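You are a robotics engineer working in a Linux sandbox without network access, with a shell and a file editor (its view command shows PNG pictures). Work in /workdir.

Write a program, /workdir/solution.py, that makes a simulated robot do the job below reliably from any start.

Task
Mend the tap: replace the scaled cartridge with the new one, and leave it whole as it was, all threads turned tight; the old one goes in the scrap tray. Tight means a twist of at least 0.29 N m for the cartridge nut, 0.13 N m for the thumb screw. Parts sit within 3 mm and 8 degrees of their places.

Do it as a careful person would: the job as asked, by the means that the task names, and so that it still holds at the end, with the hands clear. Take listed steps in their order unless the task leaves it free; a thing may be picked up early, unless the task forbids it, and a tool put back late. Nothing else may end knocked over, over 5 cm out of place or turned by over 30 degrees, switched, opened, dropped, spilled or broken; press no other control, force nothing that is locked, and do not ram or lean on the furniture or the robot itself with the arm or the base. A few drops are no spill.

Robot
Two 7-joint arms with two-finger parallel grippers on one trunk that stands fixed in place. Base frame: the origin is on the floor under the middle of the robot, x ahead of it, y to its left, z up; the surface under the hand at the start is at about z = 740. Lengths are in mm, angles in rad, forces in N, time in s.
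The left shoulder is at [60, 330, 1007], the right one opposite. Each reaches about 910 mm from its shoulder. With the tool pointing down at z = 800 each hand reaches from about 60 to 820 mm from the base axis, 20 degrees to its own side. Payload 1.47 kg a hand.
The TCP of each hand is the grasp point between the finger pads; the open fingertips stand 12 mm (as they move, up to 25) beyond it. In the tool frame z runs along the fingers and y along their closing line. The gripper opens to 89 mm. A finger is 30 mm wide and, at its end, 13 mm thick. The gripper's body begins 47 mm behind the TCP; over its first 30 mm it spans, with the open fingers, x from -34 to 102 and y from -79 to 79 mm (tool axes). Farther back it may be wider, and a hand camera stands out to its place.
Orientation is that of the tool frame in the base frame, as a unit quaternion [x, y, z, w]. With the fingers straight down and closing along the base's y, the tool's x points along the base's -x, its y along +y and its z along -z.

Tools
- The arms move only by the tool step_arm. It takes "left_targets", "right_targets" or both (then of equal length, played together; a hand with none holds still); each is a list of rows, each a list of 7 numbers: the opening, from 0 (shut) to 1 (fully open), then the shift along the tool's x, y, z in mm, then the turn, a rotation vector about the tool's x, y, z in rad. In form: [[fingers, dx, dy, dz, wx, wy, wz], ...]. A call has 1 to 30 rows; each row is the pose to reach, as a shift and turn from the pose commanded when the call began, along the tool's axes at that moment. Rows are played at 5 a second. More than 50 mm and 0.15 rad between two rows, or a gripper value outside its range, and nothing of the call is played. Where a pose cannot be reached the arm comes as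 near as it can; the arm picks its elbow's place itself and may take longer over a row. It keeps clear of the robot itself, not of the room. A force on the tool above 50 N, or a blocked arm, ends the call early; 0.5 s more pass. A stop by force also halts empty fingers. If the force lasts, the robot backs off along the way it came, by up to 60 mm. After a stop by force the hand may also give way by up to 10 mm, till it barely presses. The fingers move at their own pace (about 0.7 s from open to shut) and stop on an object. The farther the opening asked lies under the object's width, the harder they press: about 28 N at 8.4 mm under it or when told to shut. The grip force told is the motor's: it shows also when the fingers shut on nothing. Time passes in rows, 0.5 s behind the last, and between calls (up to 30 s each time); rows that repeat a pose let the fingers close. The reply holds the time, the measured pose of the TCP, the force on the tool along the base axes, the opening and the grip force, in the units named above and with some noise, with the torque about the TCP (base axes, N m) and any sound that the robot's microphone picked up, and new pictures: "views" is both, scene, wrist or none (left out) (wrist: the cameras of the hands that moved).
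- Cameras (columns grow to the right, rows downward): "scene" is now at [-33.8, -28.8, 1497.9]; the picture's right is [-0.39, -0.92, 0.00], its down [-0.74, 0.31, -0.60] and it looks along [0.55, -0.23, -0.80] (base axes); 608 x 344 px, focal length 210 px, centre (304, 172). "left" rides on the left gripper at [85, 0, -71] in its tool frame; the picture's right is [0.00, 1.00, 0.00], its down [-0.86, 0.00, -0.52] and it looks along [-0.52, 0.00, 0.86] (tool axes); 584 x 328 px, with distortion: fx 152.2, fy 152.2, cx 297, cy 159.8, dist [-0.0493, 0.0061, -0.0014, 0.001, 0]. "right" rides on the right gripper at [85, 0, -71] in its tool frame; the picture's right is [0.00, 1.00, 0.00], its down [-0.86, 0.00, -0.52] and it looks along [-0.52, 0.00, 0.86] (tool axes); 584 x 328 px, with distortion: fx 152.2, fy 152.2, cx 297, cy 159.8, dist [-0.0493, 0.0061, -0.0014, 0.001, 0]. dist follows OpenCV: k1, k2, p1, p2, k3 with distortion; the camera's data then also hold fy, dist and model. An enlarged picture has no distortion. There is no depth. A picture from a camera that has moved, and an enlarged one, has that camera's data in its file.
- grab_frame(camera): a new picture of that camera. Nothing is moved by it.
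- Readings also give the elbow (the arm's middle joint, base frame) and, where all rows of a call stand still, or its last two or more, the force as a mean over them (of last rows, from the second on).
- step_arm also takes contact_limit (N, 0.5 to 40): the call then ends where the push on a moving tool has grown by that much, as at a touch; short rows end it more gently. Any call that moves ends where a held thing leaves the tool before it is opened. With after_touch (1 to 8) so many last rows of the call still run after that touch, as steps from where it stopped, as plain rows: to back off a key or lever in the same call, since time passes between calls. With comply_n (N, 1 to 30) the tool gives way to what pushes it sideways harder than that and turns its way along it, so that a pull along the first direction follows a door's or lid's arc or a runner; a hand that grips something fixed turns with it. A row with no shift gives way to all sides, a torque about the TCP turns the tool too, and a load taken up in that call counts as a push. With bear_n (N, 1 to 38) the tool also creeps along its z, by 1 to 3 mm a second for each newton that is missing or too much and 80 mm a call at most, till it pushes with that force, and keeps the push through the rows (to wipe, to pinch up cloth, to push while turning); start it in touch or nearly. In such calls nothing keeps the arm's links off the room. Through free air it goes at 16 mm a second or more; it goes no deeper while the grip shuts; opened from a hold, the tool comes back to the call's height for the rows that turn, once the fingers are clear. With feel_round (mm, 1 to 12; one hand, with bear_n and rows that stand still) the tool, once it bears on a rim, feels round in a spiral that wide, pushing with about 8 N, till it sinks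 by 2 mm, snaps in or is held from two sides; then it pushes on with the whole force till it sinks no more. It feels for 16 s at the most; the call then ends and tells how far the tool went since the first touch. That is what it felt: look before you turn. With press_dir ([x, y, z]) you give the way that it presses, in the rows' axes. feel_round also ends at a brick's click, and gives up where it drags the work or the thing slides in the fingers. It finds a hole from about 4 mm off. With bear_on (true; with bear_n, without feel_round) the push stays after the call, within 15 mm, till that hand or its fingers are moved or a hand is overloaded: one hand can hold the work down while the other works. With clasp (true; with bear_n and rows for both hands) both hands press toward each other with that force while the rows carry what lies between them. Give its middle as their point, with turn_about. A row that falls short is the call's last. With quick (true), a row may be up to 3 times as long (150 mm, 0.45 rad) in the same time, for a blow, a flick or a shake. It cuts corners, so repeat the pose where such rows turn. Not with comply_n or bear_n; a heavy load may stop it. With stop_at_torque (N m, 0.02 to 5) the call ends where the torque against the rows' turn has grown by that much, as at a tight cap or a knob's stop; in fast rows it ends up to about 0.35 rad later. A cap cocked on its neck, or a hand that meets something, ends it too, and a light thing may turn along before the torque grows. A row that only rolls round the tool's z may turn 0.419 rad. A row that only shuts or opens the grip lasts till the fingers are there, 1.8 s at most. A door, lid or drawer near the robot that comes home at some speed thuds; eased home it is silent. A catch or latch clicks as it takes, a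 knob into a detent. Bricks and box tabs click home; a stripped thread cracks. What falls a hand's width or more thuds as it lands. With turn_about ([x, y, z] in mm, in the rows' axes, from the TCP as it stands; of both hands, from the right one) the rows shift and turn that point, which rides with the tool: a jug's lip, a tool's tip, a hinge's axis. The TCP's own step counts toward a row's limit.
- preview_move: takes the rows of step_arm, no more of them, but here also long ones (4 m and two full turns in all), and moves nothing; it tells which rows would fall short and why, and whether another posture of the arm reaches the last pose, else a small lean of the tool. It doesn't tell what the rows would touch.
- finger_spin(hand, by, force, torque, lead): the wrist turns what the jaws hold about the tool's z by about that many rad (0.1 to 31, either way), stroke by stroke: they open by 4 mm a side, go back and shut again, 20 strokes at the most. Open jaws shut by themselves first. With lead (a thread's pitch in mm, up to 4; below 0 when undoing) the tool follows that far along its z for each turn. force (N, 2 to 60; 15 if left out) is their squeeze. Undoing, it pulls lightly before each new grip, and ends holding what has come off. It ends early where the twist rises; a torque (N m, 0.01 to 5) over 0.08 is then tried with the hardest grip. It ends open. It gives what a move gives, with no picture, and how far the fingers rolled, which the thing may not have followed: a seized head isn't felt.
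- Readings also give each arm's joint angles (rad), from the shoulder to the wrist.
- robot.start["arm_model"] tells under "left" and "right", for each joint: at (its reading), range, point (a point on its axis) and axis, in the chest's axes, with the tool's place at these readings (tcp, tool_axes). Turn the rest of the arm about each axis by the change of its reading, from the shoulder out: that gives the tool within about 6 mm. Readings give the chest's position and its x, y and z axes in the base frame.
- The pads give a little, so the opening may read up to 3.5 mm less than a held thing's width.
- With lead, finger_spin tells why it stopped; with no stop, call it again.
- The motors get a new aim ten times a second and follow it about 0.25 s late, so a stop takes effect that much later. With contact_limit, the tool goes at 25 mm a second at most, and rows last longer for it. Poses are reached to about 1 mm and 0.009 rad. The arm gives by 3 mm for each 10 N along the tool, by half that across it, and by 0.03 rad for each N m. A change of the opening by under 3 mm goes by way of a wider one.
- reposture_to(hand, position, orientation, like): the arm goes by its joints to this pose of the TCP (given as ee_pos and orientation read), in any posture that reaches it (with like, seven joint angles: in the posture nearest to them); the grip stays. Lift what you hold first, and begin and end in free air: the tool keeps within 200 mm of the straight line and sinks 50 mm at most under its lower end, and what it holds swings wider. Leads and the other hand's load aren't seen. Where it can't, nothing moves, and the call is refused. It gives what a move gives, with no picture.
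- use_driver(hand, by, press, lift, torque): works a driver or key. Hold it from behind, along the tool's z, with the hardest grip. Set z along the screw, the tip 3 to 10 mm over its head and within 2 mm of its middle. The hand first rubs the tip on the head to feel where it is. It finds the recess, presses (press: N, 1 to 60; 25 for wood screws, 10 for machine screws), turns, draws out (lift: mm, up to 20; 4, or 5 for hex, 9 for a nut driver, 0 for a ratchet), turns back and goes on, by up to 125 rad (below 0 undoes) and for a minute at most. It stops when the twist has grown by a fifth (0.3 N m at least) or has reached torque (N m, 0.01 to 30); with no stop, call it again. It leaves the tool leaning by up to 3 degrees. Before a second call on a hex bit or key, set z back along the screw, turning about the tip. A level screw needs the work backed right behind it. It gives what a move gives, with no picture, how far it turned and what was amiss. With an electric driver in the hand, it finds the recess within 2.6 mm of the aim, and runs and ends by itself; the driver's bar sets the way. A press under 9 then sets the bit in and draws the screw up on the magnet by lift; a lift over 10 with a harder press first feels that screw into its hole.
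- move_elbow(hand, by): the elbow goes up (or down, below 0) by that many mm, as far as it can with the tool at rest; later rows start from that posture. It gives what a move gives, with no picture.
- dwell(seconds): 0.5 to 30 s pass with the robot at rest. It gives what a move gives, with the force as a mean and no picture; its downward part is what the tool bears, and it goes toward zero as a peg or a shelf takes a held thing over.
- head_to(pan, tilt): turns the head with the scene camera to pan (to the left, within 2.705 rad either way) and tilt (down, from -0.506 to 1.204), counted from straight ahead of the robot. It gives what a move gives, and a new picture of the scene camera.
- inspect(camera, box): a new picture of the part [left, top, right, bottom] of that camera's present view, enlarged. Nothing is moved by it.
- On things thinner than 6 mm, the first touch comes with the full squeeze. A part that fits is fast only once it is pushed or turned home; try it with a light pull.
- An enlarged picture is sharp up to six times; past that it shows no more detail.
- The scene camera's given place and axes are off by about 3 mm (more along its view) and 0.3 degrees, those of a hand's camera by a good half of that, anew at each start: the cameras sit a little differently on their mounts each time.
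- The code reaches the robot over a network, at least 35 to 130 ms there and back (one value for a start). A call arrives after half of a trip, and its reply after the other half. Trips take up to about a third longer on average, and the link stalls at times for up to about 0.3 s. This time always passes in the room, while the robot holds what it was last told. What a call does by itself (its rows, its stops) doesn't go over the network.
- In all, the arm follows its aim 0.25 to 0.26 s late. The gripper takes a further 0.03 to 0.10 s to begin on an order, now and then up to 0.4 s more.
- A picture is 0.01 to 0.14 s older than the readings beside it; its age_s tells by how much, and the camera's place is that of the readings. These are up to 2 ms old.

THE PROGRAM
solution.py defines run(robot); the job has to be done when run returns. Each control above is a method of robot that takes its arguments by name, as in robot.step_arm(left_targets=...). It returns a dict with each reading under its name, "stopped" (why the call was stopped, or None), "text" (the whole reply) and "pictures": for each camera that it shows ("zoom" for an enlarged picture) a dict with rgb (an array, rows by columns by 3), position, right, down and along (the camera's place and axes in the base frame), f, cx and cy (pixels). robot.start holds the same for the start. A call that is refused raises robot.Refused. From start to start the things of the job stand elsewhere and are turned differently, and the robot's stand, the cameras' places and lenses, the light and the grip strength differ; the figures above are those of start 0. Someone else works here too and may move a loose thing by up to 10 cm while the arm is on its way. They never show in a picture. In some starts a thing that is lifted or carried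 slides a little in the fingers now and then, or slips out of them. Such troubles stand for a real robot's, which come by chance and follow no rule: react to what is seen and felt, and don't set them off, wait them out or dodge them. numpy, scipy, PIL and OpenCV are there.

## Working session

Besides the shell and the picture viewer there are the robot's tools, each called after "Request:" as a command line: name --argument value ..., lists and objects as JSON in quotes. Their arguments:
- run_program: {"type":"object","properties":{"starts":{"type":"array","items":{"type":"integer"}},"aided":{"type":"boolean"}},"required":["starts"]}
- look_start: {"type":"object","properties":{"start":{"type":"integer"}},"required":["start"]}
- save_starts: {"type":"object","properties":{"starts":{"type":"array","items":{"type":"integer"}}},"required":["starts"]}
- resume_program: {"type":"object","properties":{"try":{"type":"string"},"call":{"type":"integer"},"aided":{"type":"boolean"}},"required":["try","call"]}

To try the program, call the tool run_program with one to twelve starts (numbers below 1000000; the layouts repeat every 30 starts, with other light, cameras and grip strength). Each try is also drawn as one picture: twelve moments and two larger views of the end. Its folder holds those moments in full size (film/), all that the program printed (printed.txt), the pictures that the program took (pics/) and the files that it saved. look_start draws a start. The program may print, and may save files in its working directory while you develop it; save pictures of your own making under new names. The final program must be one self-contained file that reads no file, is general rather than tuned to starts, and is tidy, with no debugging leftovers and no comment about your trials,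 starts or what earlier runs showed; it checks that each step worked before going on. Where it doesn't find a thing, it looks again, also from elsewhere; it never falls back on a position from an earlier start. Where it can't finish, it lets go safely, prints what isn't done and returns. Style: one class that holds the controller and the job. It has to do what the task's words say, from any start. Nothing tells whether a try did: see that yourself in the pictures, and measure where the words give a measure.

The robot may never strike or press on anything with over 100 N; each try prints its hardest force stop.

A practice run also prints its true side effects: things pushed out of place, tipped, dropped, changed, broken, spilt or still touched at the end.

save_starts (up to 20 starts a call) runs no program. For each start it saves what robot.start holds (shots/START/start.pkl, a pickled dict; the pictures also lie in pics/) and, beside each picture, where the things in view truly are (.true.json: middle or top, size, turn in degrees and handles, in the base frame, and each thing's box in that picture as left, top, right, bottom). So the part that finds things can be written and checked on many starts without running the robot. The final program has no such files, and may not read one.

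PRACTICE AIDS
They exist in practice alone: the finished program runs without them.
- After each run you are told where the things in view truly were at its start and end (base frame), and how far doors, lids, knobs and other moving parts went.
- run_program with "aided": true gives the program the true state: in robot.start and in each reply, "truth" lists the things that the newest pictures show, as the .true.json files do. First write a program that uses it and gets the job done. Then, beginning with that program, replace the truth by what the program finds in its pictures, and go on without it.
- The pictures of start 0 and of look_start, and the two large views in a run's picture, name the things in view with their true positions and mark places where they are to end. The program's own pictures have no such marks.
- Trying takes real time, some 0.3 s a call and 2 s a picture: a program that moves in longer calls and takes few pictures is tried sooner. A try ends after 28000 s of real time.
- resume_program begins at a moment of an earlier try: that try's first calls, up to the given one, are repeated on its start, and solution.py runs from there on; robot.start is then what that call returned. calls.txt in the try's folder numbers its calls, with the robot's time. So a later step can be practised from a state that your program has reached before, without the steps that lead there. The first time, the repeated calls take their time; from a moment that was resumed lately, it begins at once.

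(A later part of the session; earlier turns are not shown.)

```bash
cd /workdir; sed -n 420,830p src/40_job.py
```

```text
            x = least_squares(misfit, x, x_scale=spread, loss="soft_l1").x
        self.put_tap(unpack(x))
        self.mounts[hand] = given + x[:6]
        for station, view in zip(self.stations, self.references):
            if station[0] == hand:
                remount(view, self.mounts[hand])

    def note_station(self, hand, ahead, aside, height, yaw):
        self.stations.append((hand, self.poses["body"][0] + [ahead, aside, height], yaw))
        self.references.append(self.overview(self.stations[-1]))

    def survey(self):
        """Find the tap and what stands about it, and keep pictures of the table to compare with later."""
        self.poses.clear()
        for hand in ("left", "right"):
            self.hand = hand
            self.stand_by()
            self.call("move_elbow", hand=hand, by=300)
        self.hand = "left"
        self.find_tap()
        self.find_leaflet()
        self.calibrate("left", [(-2.4, 0), (-1.3, 0.35), (0, 0), (1.3, 0.35), (2.0, 0)], (10, 10, 10, 0.1), 2)
        self.note_station("left", -20, 20, 300, PI)
        self.note_station("left", -130, 300, 380, 0.75)
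        self.calibrate("right", [(2.2, 0), (0.6, 0), (-1.0, 0)], (0.1, 0.1, 0.1, 0.001), 2)
        self.note_station("right", -130, -230, 380, -0.6)
        tap = self.poses["body"][0]
        self.grid = level_grid(tap[0] + np.arange(-330, 261, CELL), tap[1] + np.arange(-540, 721, CELL), self.table)
        greens = [seen_from_above(view, colour_map(view, "green"), self.grid) for view in self.references]
        self.mat = np.max(greens, axis=0) > 0.5
        corners = cv2.findNonZero(cv2.erode(self.mat.astype(np.uint8), np.ones((7, 7))))
        self.on_table = cv2.fillConvexPoly(np.zeros(self.mat.shape, np.float32), cv2.convexHull(corners), 1.0)
        for name in ("tray", "board"):
            guesses = [fit for view in self.references for fit in self.candidates(name, view)]
            if guesses:
                self.poses[name] = best_of(guesses)[0]

    def find_leaflet(self):
        poses = [chain(self.poses["body"], (np.array([-140.0, -30, 0]), turn_z(angle) @ turn_y(-LEAFLET_LEAN)))
                 for angle in np.arange(-4, 5) * 0.05]
        shifts = level_grid(np.arange(-80, 81, 6), np.arange(-170, 171, 6)).reshape(-1, 3)
        pose, score = spot_standing(self.references[0], SHAPES["leaflet"], poses, shifts, self.things())
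        if score > CONVINCING:
            self.poses["leaflet"] = pose

    def floors_near(self, name, point):
        """The heights at which a thing may rest near a point."""
        if name not in PARTS:
            return {self.table}
        if self.on_tap(point):
            return {self.seat(name)[0][2] + height for height in (PARTS[name].loose / 2, PARTS[name].entry)}
        floors = np.full(6, self.table)
        for other, (low, high), top in (("board", BOARD, 14.0), ("body", PLATE, PLATE[1][2]), ("tray", TRAY, 4.0)):
            if other in self.poses:
                around = local(self.poses[other], [point + level(angle) * 20 for angle in range(6)])[:, :2]
                floors[np.all((around > low[:2]) & (around < high[:2]), axis=1)] += top
        spout = place(self.poses["body"], SPOUT[0][1] * np.array([1, 0, 1]))
        return set(floors) | ({spout[2]} if apart(point, spout) < 95 else set())

    def rests_near(self, name, view, point, reach):
        """The best fit of a thing that rests, any way up, near where the view shows a point."""
        solid, eye, poses = SHAPES[name], view.camera[0], []
        for floor in self.floors_near(name, point):
            for pose in ways_to_rest(name, at(point, floor)):
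                centre = place(pose, solid.middle)
                seen_at = eye + (point - eye) * (centre[2] - eye[2]) / (point[2] - eye[2])
                poses.append((pose[0] + seen_at - centre, pose[1]))
        step, tilt, count = (2.5, 0.1, 6) if name in PARTS else (reach / 8, 0, 3)
        return spot([view], solid, poses, level_shifts(reach, step), (10, 10, 0.3, tilt, tilt, 0.2),
                    self.things(name), count=count)

    def candidates(self, name, view, earlier=None):
        """Fits of a thing, the best first, at the places where its colour shows or the table has changed."""
        solid, grid = SHAPES[name], self.grid + UP * 18
        size = 0.8 * (min(solid.size, 30) if name in PARTS else solid.size)
        if name in COLOURS:
            points = peaks(seen_from_above(view, colour_map(view, COLOURS[name]), grid) * self.on_table, grid, size, 3)
        else:
            known = [place(pose, SHAPES[other].points) for other in PARTS
                     for pose in (self.seat(other), self.poses.get(other)) if pose]
            known = project(view, np.concatenate(known))
            points = [point for point in peaks(changes(view, earlier, grid) * self.on_table, grid, size, 12)
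                      if np.linalg.norm(known - project(view, point), axis=1).min() * pixel_size(view, point) > 8][:5]
        fits = [self.rests_near(name, self.look(point, solid.size + 45) if name in PARTS else view, point,
                                max(0.5 * solid.size, 18)) for point in points]
        return sorted((fit for fit in fits if fit[1] > 0.8 * CONVINCING), key=lambda fit: -fit[1])

    def search(self, name):
        """Yield places where a thing may be, from one station after the other."""
        order = list(zip(self.stations, self.references))
        if name in self.last_seen:
            order.sort(key=lambda entry: apart(entry[0][1] + level(entry[0][2]) * 100, self.last_seen[name]))
        for station, earlier in order:
            if not self.held or station[0] == self.hand:
                for pose, _ in self.candidates(name, self.overview(station), earlier)[:2]:
                    yield pose

    def hand_for(self, name, point):
        """The left hand, or for the old cartridge the right, unless only the other one reaches."""
        first, second = ("right", "left") if name == "old" else ("left", "right")
        return first if apart(point, self.shoulders[first]) < max(705, apart(point, self.shoulders[second])) else second

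    def look_at(self, name, pose, yaw=None, shun=()):
        """Hold the camera over a thing, on a side from which it shows well, and take a picture."""
        solid, others = SHAPES[name], self.things(name)
        points, choices = place(pose, solid.points), []
        above = at(middle_of(name, pose), points[:, 2].max() + 42)
        wish = self.aims[self.hand][5] if yaw is None else self.middle_yaw(above) + wrap(yaw - self.middle_yaw(above))
        for angle in [wish, *(self.middle_yaw(above) + np.linspace(-2.6, 2.6, 9))]:
            tool = (above, turn_z(angle) @ FINGERS_DOWN)
            while self.clearance(tool, FULL_OPENING) < 12 and tool[0][2] < above[2] + 200:
                tool = raised(tool, 10)
            cost = (10 * (1 - unhidden(points, place(tool, self.mounts[self.hand][:3]), others).mean())
                    + 0.5 * abs(angle - wish) + 0.02 * (tool[0][2] - above[2]) + 100 * (not self.reaches(tool))
                    + sum(6 * max(0, 1.5 - abs(wrap(angle - stance_of(view.tool, 0)[5]))) for view in shun))
            choices.append((cost, tool))
        self.travel(min(choices, key=lambda choice: choice[0])[1], FULL_OPENING)
        return self.look(place(pose, solid.middle), solid.size + 25)

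    def examine(self, name, guess):
        """Measure a part near a guess; gives its pose and a score. One clear view will do for a part that stands
        where it was left, beyond doubt. Any other counts as missing, and is measured from two sides."""
        solid, others, views = SHAPES[name], self.things(name), []
        self.use(self.hand_for(name, guess[0]))
        yaw = bearing(-guess[1][:, 0]) if PARTS[name].angles and lean(guess) < 0.45 else None
        angles, tilt = ((0, 0.1, -0.1), 0.04) if name == "lever" else ((0,), 0.01)
        for _ in range(3):
            views.insert(0, self.look_at(name, guess, yaw, shun=views))
            pose, score = spot(views[:1], solid, [spun(guess, angle) for angle in angles], level_shifts(14, 1),
                               (3, 3, 0.3, tilt, tilt, 0.1), others)
            as_left = name in self.poses.keys() - self.doubted and lean(guess) < 0.2 and apart(pose[0], guess[0]) < 4
            if not (as_left and 0.75 * CONVINCING < score <= SURE):
                break
        if not (as_left and score > SURE):
            self.poses.pop(name, None)
            self.doubted.discard(name)
            anew = self.rests_near(name, views[0], place(guess, solid.middle), max(0.8 * solid.size, 20))
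            pose, score = best_of([(pose, score), anew])
            if score < 0.7 * CONVINCING:
                return pose, score
            views = [self.look_at(name, pose, shun=views[:1]), views[0]]
            pose, score = spot_any_way(views, name, pose, others)
            if lean(pose) < 0.07 and name != "lever":
                pose = refine(views, solid, righted(pose), (3, 3, 3, 0, 0, 0.1), others)[0]
            score *= self.could_rest(name, pose)
        while name == "new" and lean(pose) < 0.45 and score > CONVINCING:
            pose, clear = turn_to_key(views[::-1], pose, others)
            if clear > CONVINCING or len(views) > 3:
                break
            views.insert(0, self.look_at(name, pose, shun=views))
        return pose, score

    def could_rest(self, name, pose):
        """Whether a part may have this pose: not under its floor, not drawn on the leaflet and, unless it is
        upright, not deep in another thing. A cartridge cannot lie on the tap."""
        points = place(pose, SHAPES[name].points)
        if name in ("old", "new") and lean(pose) > 1.2 and self.on_tap(middle_of(name, pose)):
            return False
        if "leaflet" in self.poses:
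            ahead, aside, _ = local(self.poses["leaflet"], points.mean(0))
            if ahead < PARTS[name].width / 4 and abs(aside) < LEAFLET[1][1]:
                return False
        lowest = points[self.over_table(points), 2].min(initial=middle_of(name, pose)[2] - 5)
        if lean(pose) < 0.6:
            return lowest > min(self.seat(name)[0][2], *self.floors_near(name, pose[0])) - 7
        return lowest > min(self.floors_near(name, at(pose[0], self.table))) - 7 and self.gap(points, (name,)) > -12

    def cells(self, points):
        return (points[:, :2] - self.grid[0, 0, :2]) / CELL

    def over_table(self, points):
        return lookup(self.on_table, self.cells(points)) > 0.5

    def on_tap(self, point):
        return apart(point, self.poses["body"][0]) < 40 and point[2] > self.table + 60

    def guesses(self, name):
        """Yield where to look for a part: where it was left, then on the tap, then all over the table.
        The lever may also hang on the stem by its hole, with its arm down on the spout."""
        if name in self.poses:
            self.last_seen[name] = self.poses[name][0]
            yield self.poses[name]
        if name in self.last_seen:
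            self.watch_tap()
            yield raised(self.seat(name), PARTS[name].loose / 2)
            if name == "lever":
                yield chain(self.seat(name), LEVER_HOOKED)
        yield from self.search(name)

    def locate(self, name):
        best, best_score = None, CONVINCING
        for guess in self.guesses(name):
            pose, score = self.examine(name, guess)
            if score > best_score:
                best, best_score = pose, score
            if score > SURE:
                break
        if best is None:
            raise RuntimeError(f"the {PARTS[name].label} was not found")
        self.poses[name] = best
        return best

    def in_hand(self):
        """Measure how the held part sits in the fingers; it may have slid down or swung about them."""
        solid, tool, others = SHAPES[self.held], self.tool(), self.things()
        expected = chain(tool, self.grasp)
        view = self.look(place(expected, solid.middle) - UP * 4, min(solid.size, 38) + 14)
        spin = 0.08 * (PARTS[self.held].angles is not None)
        pose, score = spot([view], solid, [expected], level_shifts(1.5, 0.5), (0.8, 0.6, 0.3, 0.005, 0.02, spin),
                           others, tool[1], count=2)
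        pads = place(tool, UP * 15)
        swings = [turn(tool[1][:, 1] * angle) for angle in np.arange(-4, 5) * 0.1]
        poses = [(pads + swing @ (expected[0] - pads), swing @ expected[1]) for swing in swings]
        shifts = np.array([tool[1][:, 0] * x - UP * z for z in np.arange(-3, 26, 1.0) for x in np.arange(-4, 5, 1.0)])
        slid, slid_score = spot([view], solid, poses, shifts, (2, 0.6, 3, 0.01, 0.1, spin), others, tool[1], count=6)
        if slid_score > score + 0.11:
            pose, score = slid, slid_score
        self.grasp = chain(inverse(tool), pose)
        return score

    # ------------------------------------------------------------ handling

    def slant_for(self, name, grasp):
        """How a part's axis is to lean when it is put down: upright if the hand can lean that far, else lying.
        A lever that was upside down is stood on the tip of its arm, past the point where it falls upright."""
        angle = angle_in(grasp)
        if angle < (STEEPEST if self.hand == "left" else 0.7):
            return 0.0
        if angle > PI / 2 + STEEPEST:
            return PI
        return angle - 1.3 if name == "lever" else PI / 2

    def grips_on_axis(self, name, pose):
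        """Tool poses along the axis of a standing part; at a keyed part, those that the wrist can bring to its seat."""
        data, seat = PARTS[name], self.seat(name)
        if data.angles:
            roll_at_seat = bearing(-seat[1][:, 0]) - self.middle_yaw(seat[0])
            angles = [angle for angle in data.angles if abs(wrap(roll_at_seat + angle)) < ROLL_LIMIT]
        else:
            angles = np.add(ALL_ROUND, bearing(local(pose, pose[0] - level(self.aims[self.hand][5]))))
        return [chain(pose, (UP * (data.tips + higher + tip_depth(data.width)), turn_z(angle) @ FACING))
                for higher in (0, 3, 6) for angle in angles]

    def grips_across(self, name, pose, tilt, directions, end=None):
        """Tool poses at a part's waist, or at an end, that lean toward one of the directions; first those with
        which the part is best put down."""
        def tool(direction, x, depth):
            axes = turn_z(direction) @ turn_y(tilt) @ FACING
            return place(pose, end or UP * data.waist) - axes @ [x, 0, tip_depth(data.width) - depth], axes

        def merit(entry):
            grasp = chain(inverse(tool(directions[0], *entry)), pose)
            return min(15 - abs(entry[0]), entry[1]) - overhang(name, grasp, self.slant_for(name, grasp))

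        data = PARTS[name]
        entries = [(0, 9), (0, 6)] if end else sorted(PAD_POINTS, key=merit, reverse=True)
        return [tool(direction, *entry) for entry in entries for direction in directions]

    def ways_to_grip(self, name, pose):
        """Lists of tool poses that hold a part, the best first. The left hand takes one that doesn't stand with
        a lean toward its top, so that it can be stood up. The later lists serve to get a part out of a tight place."""
        flat = not 0.45 < lean(pose) < 2.8
        if name == "lever" and abs(pose[1][2, 1]) > 0.35:
            return
        if flat:
            directions = [bearing(-pose[1][:, 0])] if name == "lever" else list(np.arange(12) * PI / 6)
        else:
            directions = [bearing(pose[1][:, 2])]
        either_way = directions if len(directions) > 1 else [directions[0], directions[0] + PI]
        if lean(pose) < 0.45:
            yield self.grips_on_axis(name, pose)
        elif self.hand == "left" and name != "old":
            yield self.grips_across(name, pose, 0.6, directions) + self.grips_across(name, pose, 0.48, directions)
        if lean(pose) >= 0.45:
            yield self.grips_across(name, pose, 0.0, either_way)
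        ends = PARTS[name].ends if name == "lever" or not flat else ()
        yield [tool for end in ends for tool in self.grips_across(name, pose, 0.0, either_way, end)]
        yield self.grips_across(name, pose, 0.6, either_way)
        yield [tool for end in ends for tool in self.grips_across(name, pose, 0.35, either_way, end)]

    def grip_for(self, name, pose):
        """The best pose of the tool at a part that leaves the fingers room, and how much wider they may open."""
        width = PARTS[name].width
        for tools in self.ways_to_grip(name, pose):
            tools = [tool for tool in tools if self.reaches(tool)]
            for margin, play in ((2.5, 16), (1.2, 16), (1.2, 8), (-0.5, 6)):
                shut = 0.0 if self.on_tap(pose[0]) else margin
                for tool in tools:
                    if all(self.clearance(behind(tool, back), width + gap, (name,)) > least
                           for back, gap, least in ((0, 0, shut), (0, play, margin), (25, play, margin))):
                        return tool, play
        return None, None

    def free_runs(self, name, pose):
        """Shifts of a part that push no other thing and keep it off the table's edge, with the room along each.
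        The part stays on its own side of the tray's thin walls."""
        def outside_tray(points):
            return (np.abs(local(self.poses["tray"], points))[..., :2] - TRAY[1][:2]).max(axis=-1)

        def room(shift):
            walls = np.sign(outside_tray(centre)) * outside_tray(points[points[:, 2] < self.table + TRAY[1][2]] + shift)
            return min(self.gap(points + shift, (name,)), walls.min(initial=25))

        points, centre = place(pose, SHAPES[name].points) + UP * 3, middle_of(name, pose)
        least, fars = min(room(0), 0) - 2.5, np.arange(4, 45, 8)
        for way in map(level, np.arange(24) * PI / 12):
            rooms = np.array([room(way * far) for far in fars])
            free = np.cumprod((rooms > least) & self.over_table(centre + way * (fars[:, None] + 25))).sum()
            if free > 1:
                yield way, fars[free - 1], rooms[:free].sum() / 2 + rooms[free - 1] / 2

    def nudge(self, name, pose):
        """Push a part into the open with the shut fingers, which lean if they must; a lever on edge is pushed over.
        Where the hand meets something on its way down, it gives things a wider berth the next time."""
        def path(run, depth, roll, tilt):
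            way, length, _ = run
            upper = points[points[:, 2] > top - depth - 2] - centre
            rear = (upper[np.abs(upper @ np.cross(UP, way)) < 20] @ way).min(initial=0) - 19
            axes = turn(tilt) @ turn_z(bearing(way) + roll) @ FINGERS_DOWN
            tips = at(centre + way * rear, top - depth + 12 * np.linalg.norm(tilt))
            return [(tips + way * far - axes[:, 2] * tip_depth(0), axes) for far in np.linspace(0, length + 4, 4)]

        def merit(choice):
            (way, length, room), depth = choice[:2]
            if not all(self.reaches(tool) and self.clearance(tool, 0, (name,)) > berth for tool in path(*choice)):
                return -np.inf
            far_out = max(apart(centre + way * length, self.shoulders[self.hand]) - 630, 0)
            return room + length / 4 + depth - far_out + 80 * on_edge * way @ pose[1][:, 2] + self.dice.uniform(0, 12)

        points, centre = place(pose, SHAPES[name].points), place(pose, UP * PARTS[name].waist)
        top, on_edge = points[:, 2].max(), name == "lever" and 0.45 < lean(pose) < 2.7
        runs, (choice, score) = list(self.free_runs(name, pose)), (None, -np.inf)
        berth, self.berth = self.berth, 1.0
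        for tilts in ([np.zeros(3)], [0.6 * level(angle) for angle in np.arange(6) * PI / 3]):
            if score < 50:
                choices = product(runs, (13, 8.5, 5), np.arange(4) * PI / 2, tilts)
                choice, score = best_of([(choice, score), *((other, merit(other)) for other in choices)])
        if np.isfinite(score):
            start, *_, end = path(*choice)
            self.travel(behind(start, 20), 0)
            if self.move(start, stride=5, contact_limit=3):
                self.berth = berth + 4
            else:
                self.move(end, stride=3, contact_limit=6)
                self.poses[name] = pose[0] + 0.9 * at(self.tool()[0] - start[0], 0), pose[1]
            self.draw_back(45)

    def make_room(self, name, pose):
        """Move away the loose part that is nearest to the fingers; if none is near, push the part into the open."""
        gaps = {other: distance_to(SHAPES[other], local(its, [middle_of(name, pose)]))[0]
                for other, its in self.poses.items()
                if other in ("lever", "dome", "nut", "new") and other != name and not self.on_tap(its[0])}
        for other in sorted(gaps, key=gaps.get):
            if gaps[other] < 85 and self.grip_for(other, self.poses[other])[0]:
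                self.take(other, self.locate(other))
                return self.park()
        self.nudge(name, pose)

    def pick_up(self, name, pose):
        data = PARTS[name]
        tool, play = self.grip_for(name, pose)
        self.misses += 1
        if tool is None or (self.misses > 2 and not self.on_tap(pose[0])):
            self.misses = 0
            (self.nudge if tool else self.make_room)(name, pose)
            raise RuntimeError(f"the fingers had no room at the {data.label}")
        inner = local(tool, place(pose, np.concatenate([SHAPES[name].points, SHAPES[name].skin])))
        top, narrowest = inner[np.abs(inner[:, 0]) < 20, 2].min(), np.ptp(inner[np.abs(inner[:, 0]) < 13, 1])
        self.travel(behind(tool, tip_depth(data.width) - top + 8), data.width + play)
        if self.move(tool, stride=5, contact_limit=5):
            self.shift(up=2.5)
        grasp = chain(inverse(self.tool()), pose)
        self.grip(0)
        if not min(data.width, narrowest) - 5 < self.reading("width") < data.width + 4.5:
            raise RuntimeError(f"the fingers did not close on the {data.label}")
        self.hold(name, grasp)
        start = raised(pose_of(self.aims[self.hand]), 3)
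        end = None if self.on_tap(pose[0]) else self.way_out(start)
        if end:
            self.move(start)
            self.move(end, stride=5, contact_limit=8)

    def hold(self, name, grasp):
        """Note a part as held; the fingers have centred it and set its axis square to their closing line."""
        centre = middle_of(name, grasp) * [1, 0, 1]
        axis = grasp[1][:, 2] * [1, 0, 1]
        axes = turn(np.cross(grasp[1][:, 2], axis / np.linalg.norm(axis))) @ grasp[1]
        self.held, self.grasp = name, (centre - axes[:, 2] * SHAPES[name].middle[2], axes)
        self.girth = self.reading("width")
        self.poses.pop(name, None)
        self.fallen.discard(name)
        self.misses = 0

    def way_out(self, tool):
        """Where something overhangs the held part: the nearest level shift of the tool from which it can go up."""
        def clear(shifts):
            return all(self.clearance((tool[0] + shift, tool[1])) > least for shift in shifts)

        least, rise = min(self.clearance(tool), 2) - 1, UP * np.arange(0, 80, 8)[:, None]
        if clear(rise):
            return None
        shifts = (level(angle) * far for far in (16, 28, 40, 55, 70) for angle in np.arange(12) * PI / 6)
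        return next(((tool[0] + shift, tool[1]) for shift in shifts
                     if clear(np.linspace(0, 1, 8)[:, None] * shift) and clear(0.85 * shift + rise)), None)

    def clear_over(self, tool, least):
        """The lowest pose straight over this one, by least or more, at which the hand and its part are clear."""
        poses = [raised(tool, height) for height in np.arange(least, 95, 2.0)]
        return next((pose for pose in poses if self.clearance(pose) > 8), poses[-1])

    def lift(self):
```

```bash
cd /workdir; sed -n 830,1240p src/40_job.py
```

```text
    def lift(self):
        if self.move(self.clear_over(pose_of(self.aims[self.hand]), 15), stride=6, contact_limit=35):
            raise RuntimeError(f"the {PARTS[self.held].label} is stuck")

    def let_go(self):
        """Open the fingers and draw back; the part stays where it is."""
        name, tool = self.held, self.tool()
        pose = self.poses[name] = chain(tool, self.grasp)
        self.held = None
        self.move((tool[0] + UP * 0.3, pose_of(self.aims[self.hand])[1]))
        self.grip(PARTS[name].width + 14)
        self.draw_back(tip_depth(PARTS[name].width) - local(tool, place(pose, SHAPES[name].points))[:, 2].min() + 8)

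    def draw_back(self, distance):
        tool = pose_of(self.aims[self.hand])
        self.move(self.within_reach(behind(tool, distance), tool[0][2]), stride=20)

    def hand_pose(self, point, yaw, slant=0.0):
        return raised(tool_at_rest(self.held, self.grasp, point, yaw, slant), overhang(self.held, self.grasp, slant))

    def yaw_at(self, point, slant, hover, margin, ignore=(), regrip=False):
        """A yaw with which the hand can rest its part on a point, if need be to grip it anew, or None.
        A hand that leans steeply does so to the side, where the wrist is far from its limits."""
        middle = self.middle_yaw(point)
        steep = abs(angle_in(self.grasp) - slant) > 0.4
        yaws = sorted(middle + np.linspace(-2.6, 2.6, 15), key=lambda yaw: abs(yaw - self.aims[self.hand][5]))
        for yaw in middle + np.array(ASIDE) if steep else yaws:
            tool = raised(self.hand_pose(point, yaw, slant), hover)
            cramped = steep and (self.stretch(tool) < 300 or not self.reaches(behind(tool, 50)))
            if (self.reaches(tool) and not cramped
                    and self.clearance(tool, PARTS[self.held].width + 14, ignore) > margin
                    and (not regrip or self.could_regrip(resting(self.held, point, tool[1] @ self.grasp[1])))):
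                return yaw
        return None

    def could_regrip(self, pose):
        """Whether the hand would get its best grip on the held part if that lay so, or a little turned."""
        origin, axes = raised(next(self.ways_to_grip(self.held, pose))[0], 20)
        tools = [(origin, turn_z(angle) @ axes) for angle in (-0.4, 0, 0.4)]
        opening = PARTS[self.held].width + 16
        return all(self.reaches(tool) and self.clearance(tool, opening, empty=True) > 8 for tool in tools)

    def free_spots(self, name):
        """Points on the bare mat with room for a part and the fingers; first those near the tap, but not past
        its spout, and away from a fallen part."""
        bare = self.mat.astype(np.uint8)
        for solid, pose in self.things("leaflet"):
            cv2.fillConvexPoly(bare, cv2.convexHull(self.cells(place(pose, solid.extremes)).astype(np.int32)), 0)
        room = cv2.distanceTransform(np.pad(bare, 1), cv2.DIST_L2, 5)[1:-1:5, 1:-1:5].ravel() * CELL
        points, need = self.grid[::5, ::5].reshape(-1, 3), 52
        owner = self.shoulders["right" if name == "old" else "left"]
        ahead, aside, _ = (points - self.poses["body"][0]).T
        cost = (np.hypot(ahead, aside) + 3 * np.maximum(70 - room, 0) + 4 * np.maximum(45 - np.abs(aside), 0)
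                + 2 * np.maximum(-170 - ahead, 0) + 4 * np.maximum(ahead, 0))
        for other in self.fallen & set(self.poses):
            cost += 8 * np.maximum(220 - np.linalg.norm(points - self.poses[other][0], axis=1), 0)
        return [points[i] for i in np.argsort(cost) if room[i] > need and 250 < apart(points[i], owner) < 690]

    def is_bare(self, points):
        """Whether the mat shows at these points, as far as they are in sight."""
        view = self.look(points.mean(0), 90)
        points = points[in_sight(view, points, self.things() + self.held_thing())]
        return len(points) < 10 or lookup(colour_map(view, "green"), project(view, points)).mean() > 0.8

    def set_down(self, point, yaw, slant=0.0):
        self.travel(raised(self.hand_pose(point, yaw, slant), 22))
        self.in_hand()
        tool = self.hand_pose(point, yaw, slant)
        self.move(raised(tool, 12), stride=10, contact_limit=4)
        self.move(raised(tool, -30), stride=3, contact_limit=2.5)
        name = self.held
        if name in TOP_MARKS and angle_in(self.grasp) > 0.4:
            self.doubted.add(name)
        self.let_go()
        axes = self.poses[name][1] @ turn_y(0.1 * (name == "lever"))
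        self.poses[name] = resting(name, point, axes)

    def park(self):
        """Put the held part down: the screw in its socket, the old cartridge in the tray, else on the mat."""
        slant = self.slant_for(self.held, self.grasp)
        if self.held == "screw" and slant == 0 and self.hand == "left":
            self.put_in_socket()
        elif self.held == "old" and self.hand == "right":
            self.put_in_tray(slant)
        else:
            self.put_on_mat(slant)

    def put_on_mat(self, slant):
        tried = []
        for point in self.free_spots(self.held):
            if any(apart(point, other) < 35 for other in tried):
                continue
            tried.append(point)
            yaw = self.yaw_at(point, slant, 14, 10, regrip=slant >= PI / 2 and self.held != "old")
            if yaw is not None:
                self.travel(raised(self.hand_pose(point, yaw, slant), 50))
                if self.is_bare(point + level_shifts(40, 5)):
                    return self.set_down(point, yaw, slant)
        raise RuntimeError(f"there is no free place for the {PARTS[self.held].label}")

    def find_tray(self):
        self.last_seen["tray"] = self.poses.get("tray", self.poses["body"])[0]
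        pose = next(self.search("tray"), None)
        if pose is None:
            raise RuntimeError("the scrap tray was not found")
        self.poses["tray"] = pose

    def put_in_tray(self, slant):
        def aim():
            middle, shoulder = place(self.poses["tray"], UP * 4), self.shoulders[self.hand]
            return middle + level(bearing(shoulder - middle)) * np.clip(apart(shoulder, middle) - 680, 0, 22)

        for _ in range(3):
            yaws = (self.yaw_at(aim(), slant, 10, 4, ignore) for ignore in ((), ("tray",)))
            yaw = next((yaw for yaw in yaws if yaw is not None), None)
            if yaw is None:
                raise RuntimeError("the scrap tray is out of reach")
            self.travel(raised(self.hand_pose(aim(), yaw, slant), 55))
            view = self.look(aim(), 110)
            pose = spot([view], SHAPES["tray"], [self.poses["tray"]], level_shifts(24, 3), (10, 10, 0, 0, 0, 0.2),
                        self.held_thing())[0]
            if colour_share(view, SHAPES["tray"], pose, self.held_thing()) > 0.8:
                self.poses["tray"] = pose
                return self.set_down(aim(), yaw, slant)
            self.find_tray()
        raise RuntimeError("the scrap tray does not show where it was seen")

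    def lower_into(self, tool, entry, force):
        """Lower the held part along a vertical to a pose of the tool. Gives how far short of it the tool stopped."""
        if not self.move(raised(tool, entry + 2.5), stride=5, contact_limit=force):
            self.move(raised(tool, -4), stride=3, contact_limit=force)
        return self.tool()[0][2] - tool[0][2]

    def fit_socket(self, view, guess):
        return spot([view], SHAPES["socket"], [guess], level_shifts(14, 1), (3, 3, 0.2, 0, 0, 0),
                    self.things("socket", "screw"))

    def find_socket(self):
        """Find the kit board, and the screw's socket at one of its ends."""
        for board in self.search("board"):
            self.poses["board"] = board
            guesses = [(place(spun(board, angle), SOCKET_ON_BOARD), np.eye(3)) for angle in (0, PI)]
            pose, score = best_of(self.fit_socket(self.look(guess[0], 40), guess) for guess in guesses)
            if score > SURE:
                self.poses["socket"] = pose
                return
        raise RuntimeError("the socket for the thumb screw was not found")

    def socket_in_place(self):
        """Measure the socket from close by. Where the held screw hides it, only the touch can tell."""
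        socket = self.poses["socket"]
        view = self.look(socket[0] + UP * 12, 30)
        pose, score = self.fit_socket(view, socket)
        if score > CONVINCING:
            self.poses["socket"] = pose
        shown = in_sight(view, place(socket, SHAPES["socket"].points), self.held_thing()).mean()
        return score > CONVINCING or shown < 0.6

    def put_in_socket(self):
        """Stand the screw in its socket, and let go only when it has sunk in."""
        for attempt in range(12):
            yaw = self.yaw_at(self.poses["socket"][0] + UP * SCREW_IN_SOCKET, 0.0, 7, 2, ("socket",))
            if yaw is None:
                raise RuntimeError("there is no room for the hand at the socket")
            self.travel(raised(self.hand_pose(self.poses["socket"][0], yaw), 32))
            if not self.socket_in_place():
                self.find_socket()
                continue
            self.in_hand()
            aside = level(2.4 * attempt) * 0.45 * np.sqrt(attempt)
            point = self.poses["socket"][0] + UP * SCREW_IN_SOCKET
            if self.lower_into(self.hand_pose(point + aside, yaw), 13, 3) < 7.5:
                self.let_go()
                self.poses["screw"] = point, np.eye(3)
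                return
            self.shift(up=18, stride=10)
        raise RuntimeError("the thumb screw did not go into its socket")

    def take(self, name, pose):
        if self.on_tap(pose[0]) and PARTS[name].pitch and lean(pose) < 0.1:
            self.unscrew(name, pose[0][2] - self.seat(name)[0][2])
        else:
            self.pick_up(name, pose)
        self.lift()

    # ------------------------------------------------------------ threads

    def take_thread(self, name, height, way):
        """Shut the fingers on a threaded part with the wrist wound back; gives the stroke that it has that way."""
        data = PARTS[name]
        centre = place(self.seat(name), UP * (max(height, 0) + data.tips + tip_depth(data.width)))
        if apart(self.tool()[0], centre) > 4 or self.tool()[0][2] > centre[2] + 8:
            above = at(centre, self.seat(name)[0][2] + SHAPES[name].points[:, 2].max() + height + 32)
            self.travel((above, turn_z(self.middle_yaw(centre) - way * 2.4) @ FINGERS_DOWN), data.width + 12)
            if self.move((centre, pose_of(self.aims[self.hand])[1]), stride=5, contact_limit=5):
                raise RuntimeError(f"something is in the way at the {data.label}")
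        else:
            self.grip(data.width + 10)
        start = self.aims[self.hand]
        wound = np.r_[centre, 0, 0, start[5] - way * ROLL_LIMIT - self.reading("joint angles")[6]]
        self.play([np.r_[wound[:5], start[5]]] + between(np.r_[wound[:5], start[5]], wound, 40))
        self.grip(0)
        if abs(self.reading("width") - data.width + 1) > 4:
            raise RuntimeError(f"the fingers did not close on the {data.label}")
        return way * ROLL_LIMIT - self.reading("joint angles")[6]

    def unscrew(self, name, height):
        """Turn a part out, stroke by stroke. Once it is loose, a light pull takes it off where its thread ends."""
        data = PARTS[name]
        for _ in range(12):
            stroke = self.take_thread(name, height, 1)
            grasp = chain(inverse(self.tool()), raised(self.seat(name), height))
            rise, low = data.pitch * stroke / (2 * PI), self.aims[self.hand][2]
            if height > 0.5:
                self.shift(up=2.5)
            self.shift(up=low + rise + 2.5 - self.aims[self.hand][2], roll=stroke, hold=2)
            if self.reading("mean force")[2] > -2.5:
                self.shift(up=3, hold=2)
                if self.reading("mean force")[2] > -2.5:
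                    return self.hold(name, grasp)
            rise = min(rise, max(data.loose - height, 0))
            self.shift(up=low + rise - self.aims[self.hand][2])
            height += rise
        raise RuntimeError(f"the {data.label} does not come off")

    def pull_tight(self, name, height):
        """Turn on in small steps and measure the twist; tells whether it has got well over what counts as tight."""
        tight, twists = PARTS[name].tight, []
        self.take_thread(name, height, -1)
        for _ in range(20):
            self.shift(roll=-0.05)
            twists.append(self.reading("moment")[2])
            if sum(twist > 1.5 * tight + 0.04 for twist in twists) >= 3:
                return True
        return sorted(twists)[-3] > tight + 0.09 or np.mean(twists[-12:]) > tight + 0.025

    def screw_home(self, name):
        data = PARTS[name]
        height = data.loose
        for count in range(11):
            stroke = self.take_thread(name, height, -1)
            yaw = self.aims[self.hand][5]
            stopped = self.shift(roll=stroke, bear_n=4, stop_at_torque=0.12 + 0.45 * data.tight)
            height = max(height + data.pitch * (self.aims[self.hand][5] - yaw) / (2 * PI), 0)
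            self.shift(up=self.tool()[0][2] - self.aims[self.hand][2])
            if (stopped or count > 5) and self.pull_tight(name, height):
                self.grip(data.width + 14)
                return self.draw_back(25)
        raise RuntimeError(f"the {data.label} does not come tight")

    # ------------------------------------------------------------ the steps

    def prepare(self):
        """Make sure of the tray, the socket and the new cartridge before the tap is opened."""
        if "tray" not in self.poses:
            self.find_tray()
        if "socket" not in self.poses:
            self.find_socket()
        self.set_aside("new")

    def is_parked(self, name, pose):
        x, y, z = local(self.poses["tray"], middle_of(name, pose))
        in_tray = abs(x) < TRAY[1][0] - 5 and abs(y) < TRAY[1][1] - 5 and z < 42
        from_socket = apart(pose[0], self.poses["socket"][0])
        if name == "old":
            return in_tray and not (name in self.fallen and self.grip_for(name, pose)[0])
        if name == "screw":
            return from_socket < 6 and lean(pose) < 0.3
        off_tap = apart(pose[0], self.poses["body"][0]) > 90 and pose[0][2] < self.table + 40
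        return lean(pose) < 0.2 and off_tap and not in_tray and from_socket > 36

    def set_aside(self, name):
        """Bring a part to its place off the tap, and see it there."""
        for _ in range(7):
            pose = self.locate(name)
            if self.is_parked(name, pose):
                return
            self.take(name, pose)
            self.park()
        raise RuntimeError(f"the {PARTS[name].label} does not stay where it is put")

    def scrap_old(self):
        self.find_tray()
        self.set_aside("old")

    def fetch(self, name):
        """Take a part upright into the left hand, standing it up or passing it over first."""
        for _ in range(7):
            pose = self.locate(name)
            self.take(name, pose)
            on_axis = lean(pose) < 0.45 and angle_in(self.grasp) < 0.25 and np.hypot(*self.grasp[0][:2]) < 8
            if on_axis and self.hand == "left":
                return
            self.park()
        raise RuntimeError(f"the {PARTS[name].label} could not be stood up")

    def insert(self, name):
        """Lower the held part onto the tap until it has entered, feeling round where it lands on a rim."""
        data, seat = PARTS[name], self.seat(name)
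        yaw = self.middle_yaw(seat[0]) + (2.4 if data.pitch else -2.2)

        def home():
            return chain(seat, inverse(self.grasp)) if data.angles else self.hand_pose(seat[0], yaw)

        for attempt in range(4):
            self.travel(self.clear_over(home(), data.entry + 10))
            self.in_hand()
            tool = chain(spun(seat, (0, 0, 0.05, -0.05)[attempt]), inverse(self.grasp)) if data.angles else home()
            short = self.lower_into(tool, data.entry, 5)
            if short > data.loose + 2.8:
                self.shift(hold=2, bear_n=8, feel_round=2 + attempt)
                short = self.tool()[0][2] - tool[0][2]
            if -3.3 < short < data.loose + 2.8:
                return
            self.lift()
        self.doubted.add(name)
        raise RuntimeError(f"the {data.label} does not go on")

    def sits(self, name):
        """Look whether a part sits home on the tap, straight and turned right; in doubt, from a second side too.
        The lever's arm may sag until the screw holds it."""
        data, seat, views = PARTS[name], self.seat(name), []
        dips, tilt, play = ((0, 0.07), 0.04, 4.0) if name == "lever" else ((0,), 0.02, 2.2)
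        while len(views) < 2:
            views.append(self.look_at(name, seat, bearing(-seat[1][:, 0]) if data.angles else None, shun=views))
            pose, score = spot(views, SHAPES[name], [(seat[0], seat[1] @ turn_y(dip)) for dip in dips],
                               np.arange(-2, data.entry + 4, 0.7)[:, None] * UP, (0.4, 0.4, 3, tilt, tilt, 0.1),
                               self.things(name), count=5)
            self.poses[name] = pose
            turned = abs(turn_of(pose[1] @ seat[1].T)[2]) if data.angles else 0
            if score > CONVINCING and abs(pose[0][2] - seat[0][2]) < play and lean(pose) < 0.12 and turned < 0.11:
                return True
        return False

    def put_on(self, name):
        data = PARTS[name]
        self.watch_tap()
        self.fetch(name)
        self.insert(name)
        if name == "dome":
            self.shift(hold=6, bear_n=24)
        self.let_go()
        if data.pitch:
            self.screw_home(name)
        if not self.sits(name):
            raise RuntimeError(f"the {data.label} does not sit right")

    def fasten_lever(self):
        """Screw the lever down. If it has been pushed askew, or dragged along by the screw, it is fitted anew."""
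        if not self.sits("lever"):
            self.set_aside("screw")
            self.put_on("lever")
        self.put_on("screw")
        self.watch_tap()
        if not self.sits("lever"):
            raise RuntimeError("the lever is askew under the screw")

    def lay_aside(self):
        """Rest the held part on the mat just as it is held."""
        for point in self.free_spots(self.held)[:1]:
            self.set_down(point, self.middle_yaw(point), angle_in(self.grasp))

    def touch_down(self):
        self.shift(up=self.table - self.tool()[0][2], stride=5, contact_limit=3)

    def make_safe(self):
        """After a failed step: put down what is held, or what the fingers have caught instead, and draw back."""
        for actions in ((self.lift, self.park), (self.lift, self.lay_aside)):
            with suppress(*self.troubles):
                for action in actions if self.held else ():
                    action()
        with suppress(*self.troubles):
            self.shift(hold=2)
            if self.openings[self.hand] == 0 and self.reading("width") > 3:
                self.touch_down()
            if self.held:
                self.let_go()
        with suppress(*self.troubles):
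            self.held = None
            self.grip(max(self.reading("width") + 14, 30))
            self.draw_back(40)

    def work(self):
        steps = [("survey the table", self.survey, ()), ("check the new cartridge", self.prepare, ())]
        steps += [(f"take off the {PARTS[name].label}", self.set_aside, (name,))
                  for name in ("screw", "lever", "dome", "nut")]
        steps += [("put the old cartridge in the scrap tray", self.scrap_old, ())]
        steps += [(f"fit the {PARTS[name].label}", self.put_on, (name,)) for name in ("new", "nut", "dome", "lever")]
        steps += [("fasten the lever with the thumb screw", self.fasten_lever, ())]
        for index, (title, step, arguments) in enumerate(steps):
            for _ in range(12):
                try:
                    for name in self.missing():
                        self.locate(name)
                    step(*arguments)
                    break
                except self.troubles as trouble:
                    print(f"Trying to {title}: {trouble}.")
                    self.make_safe()
            else:
                print("Not done: " + "; ".join(title for title, _, _ in steps[index:]) + ".")
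                break
        else:
            print("The tap is mended.")
        self.stand_by()


def run(robot):
    TapMender(robot).work()
```

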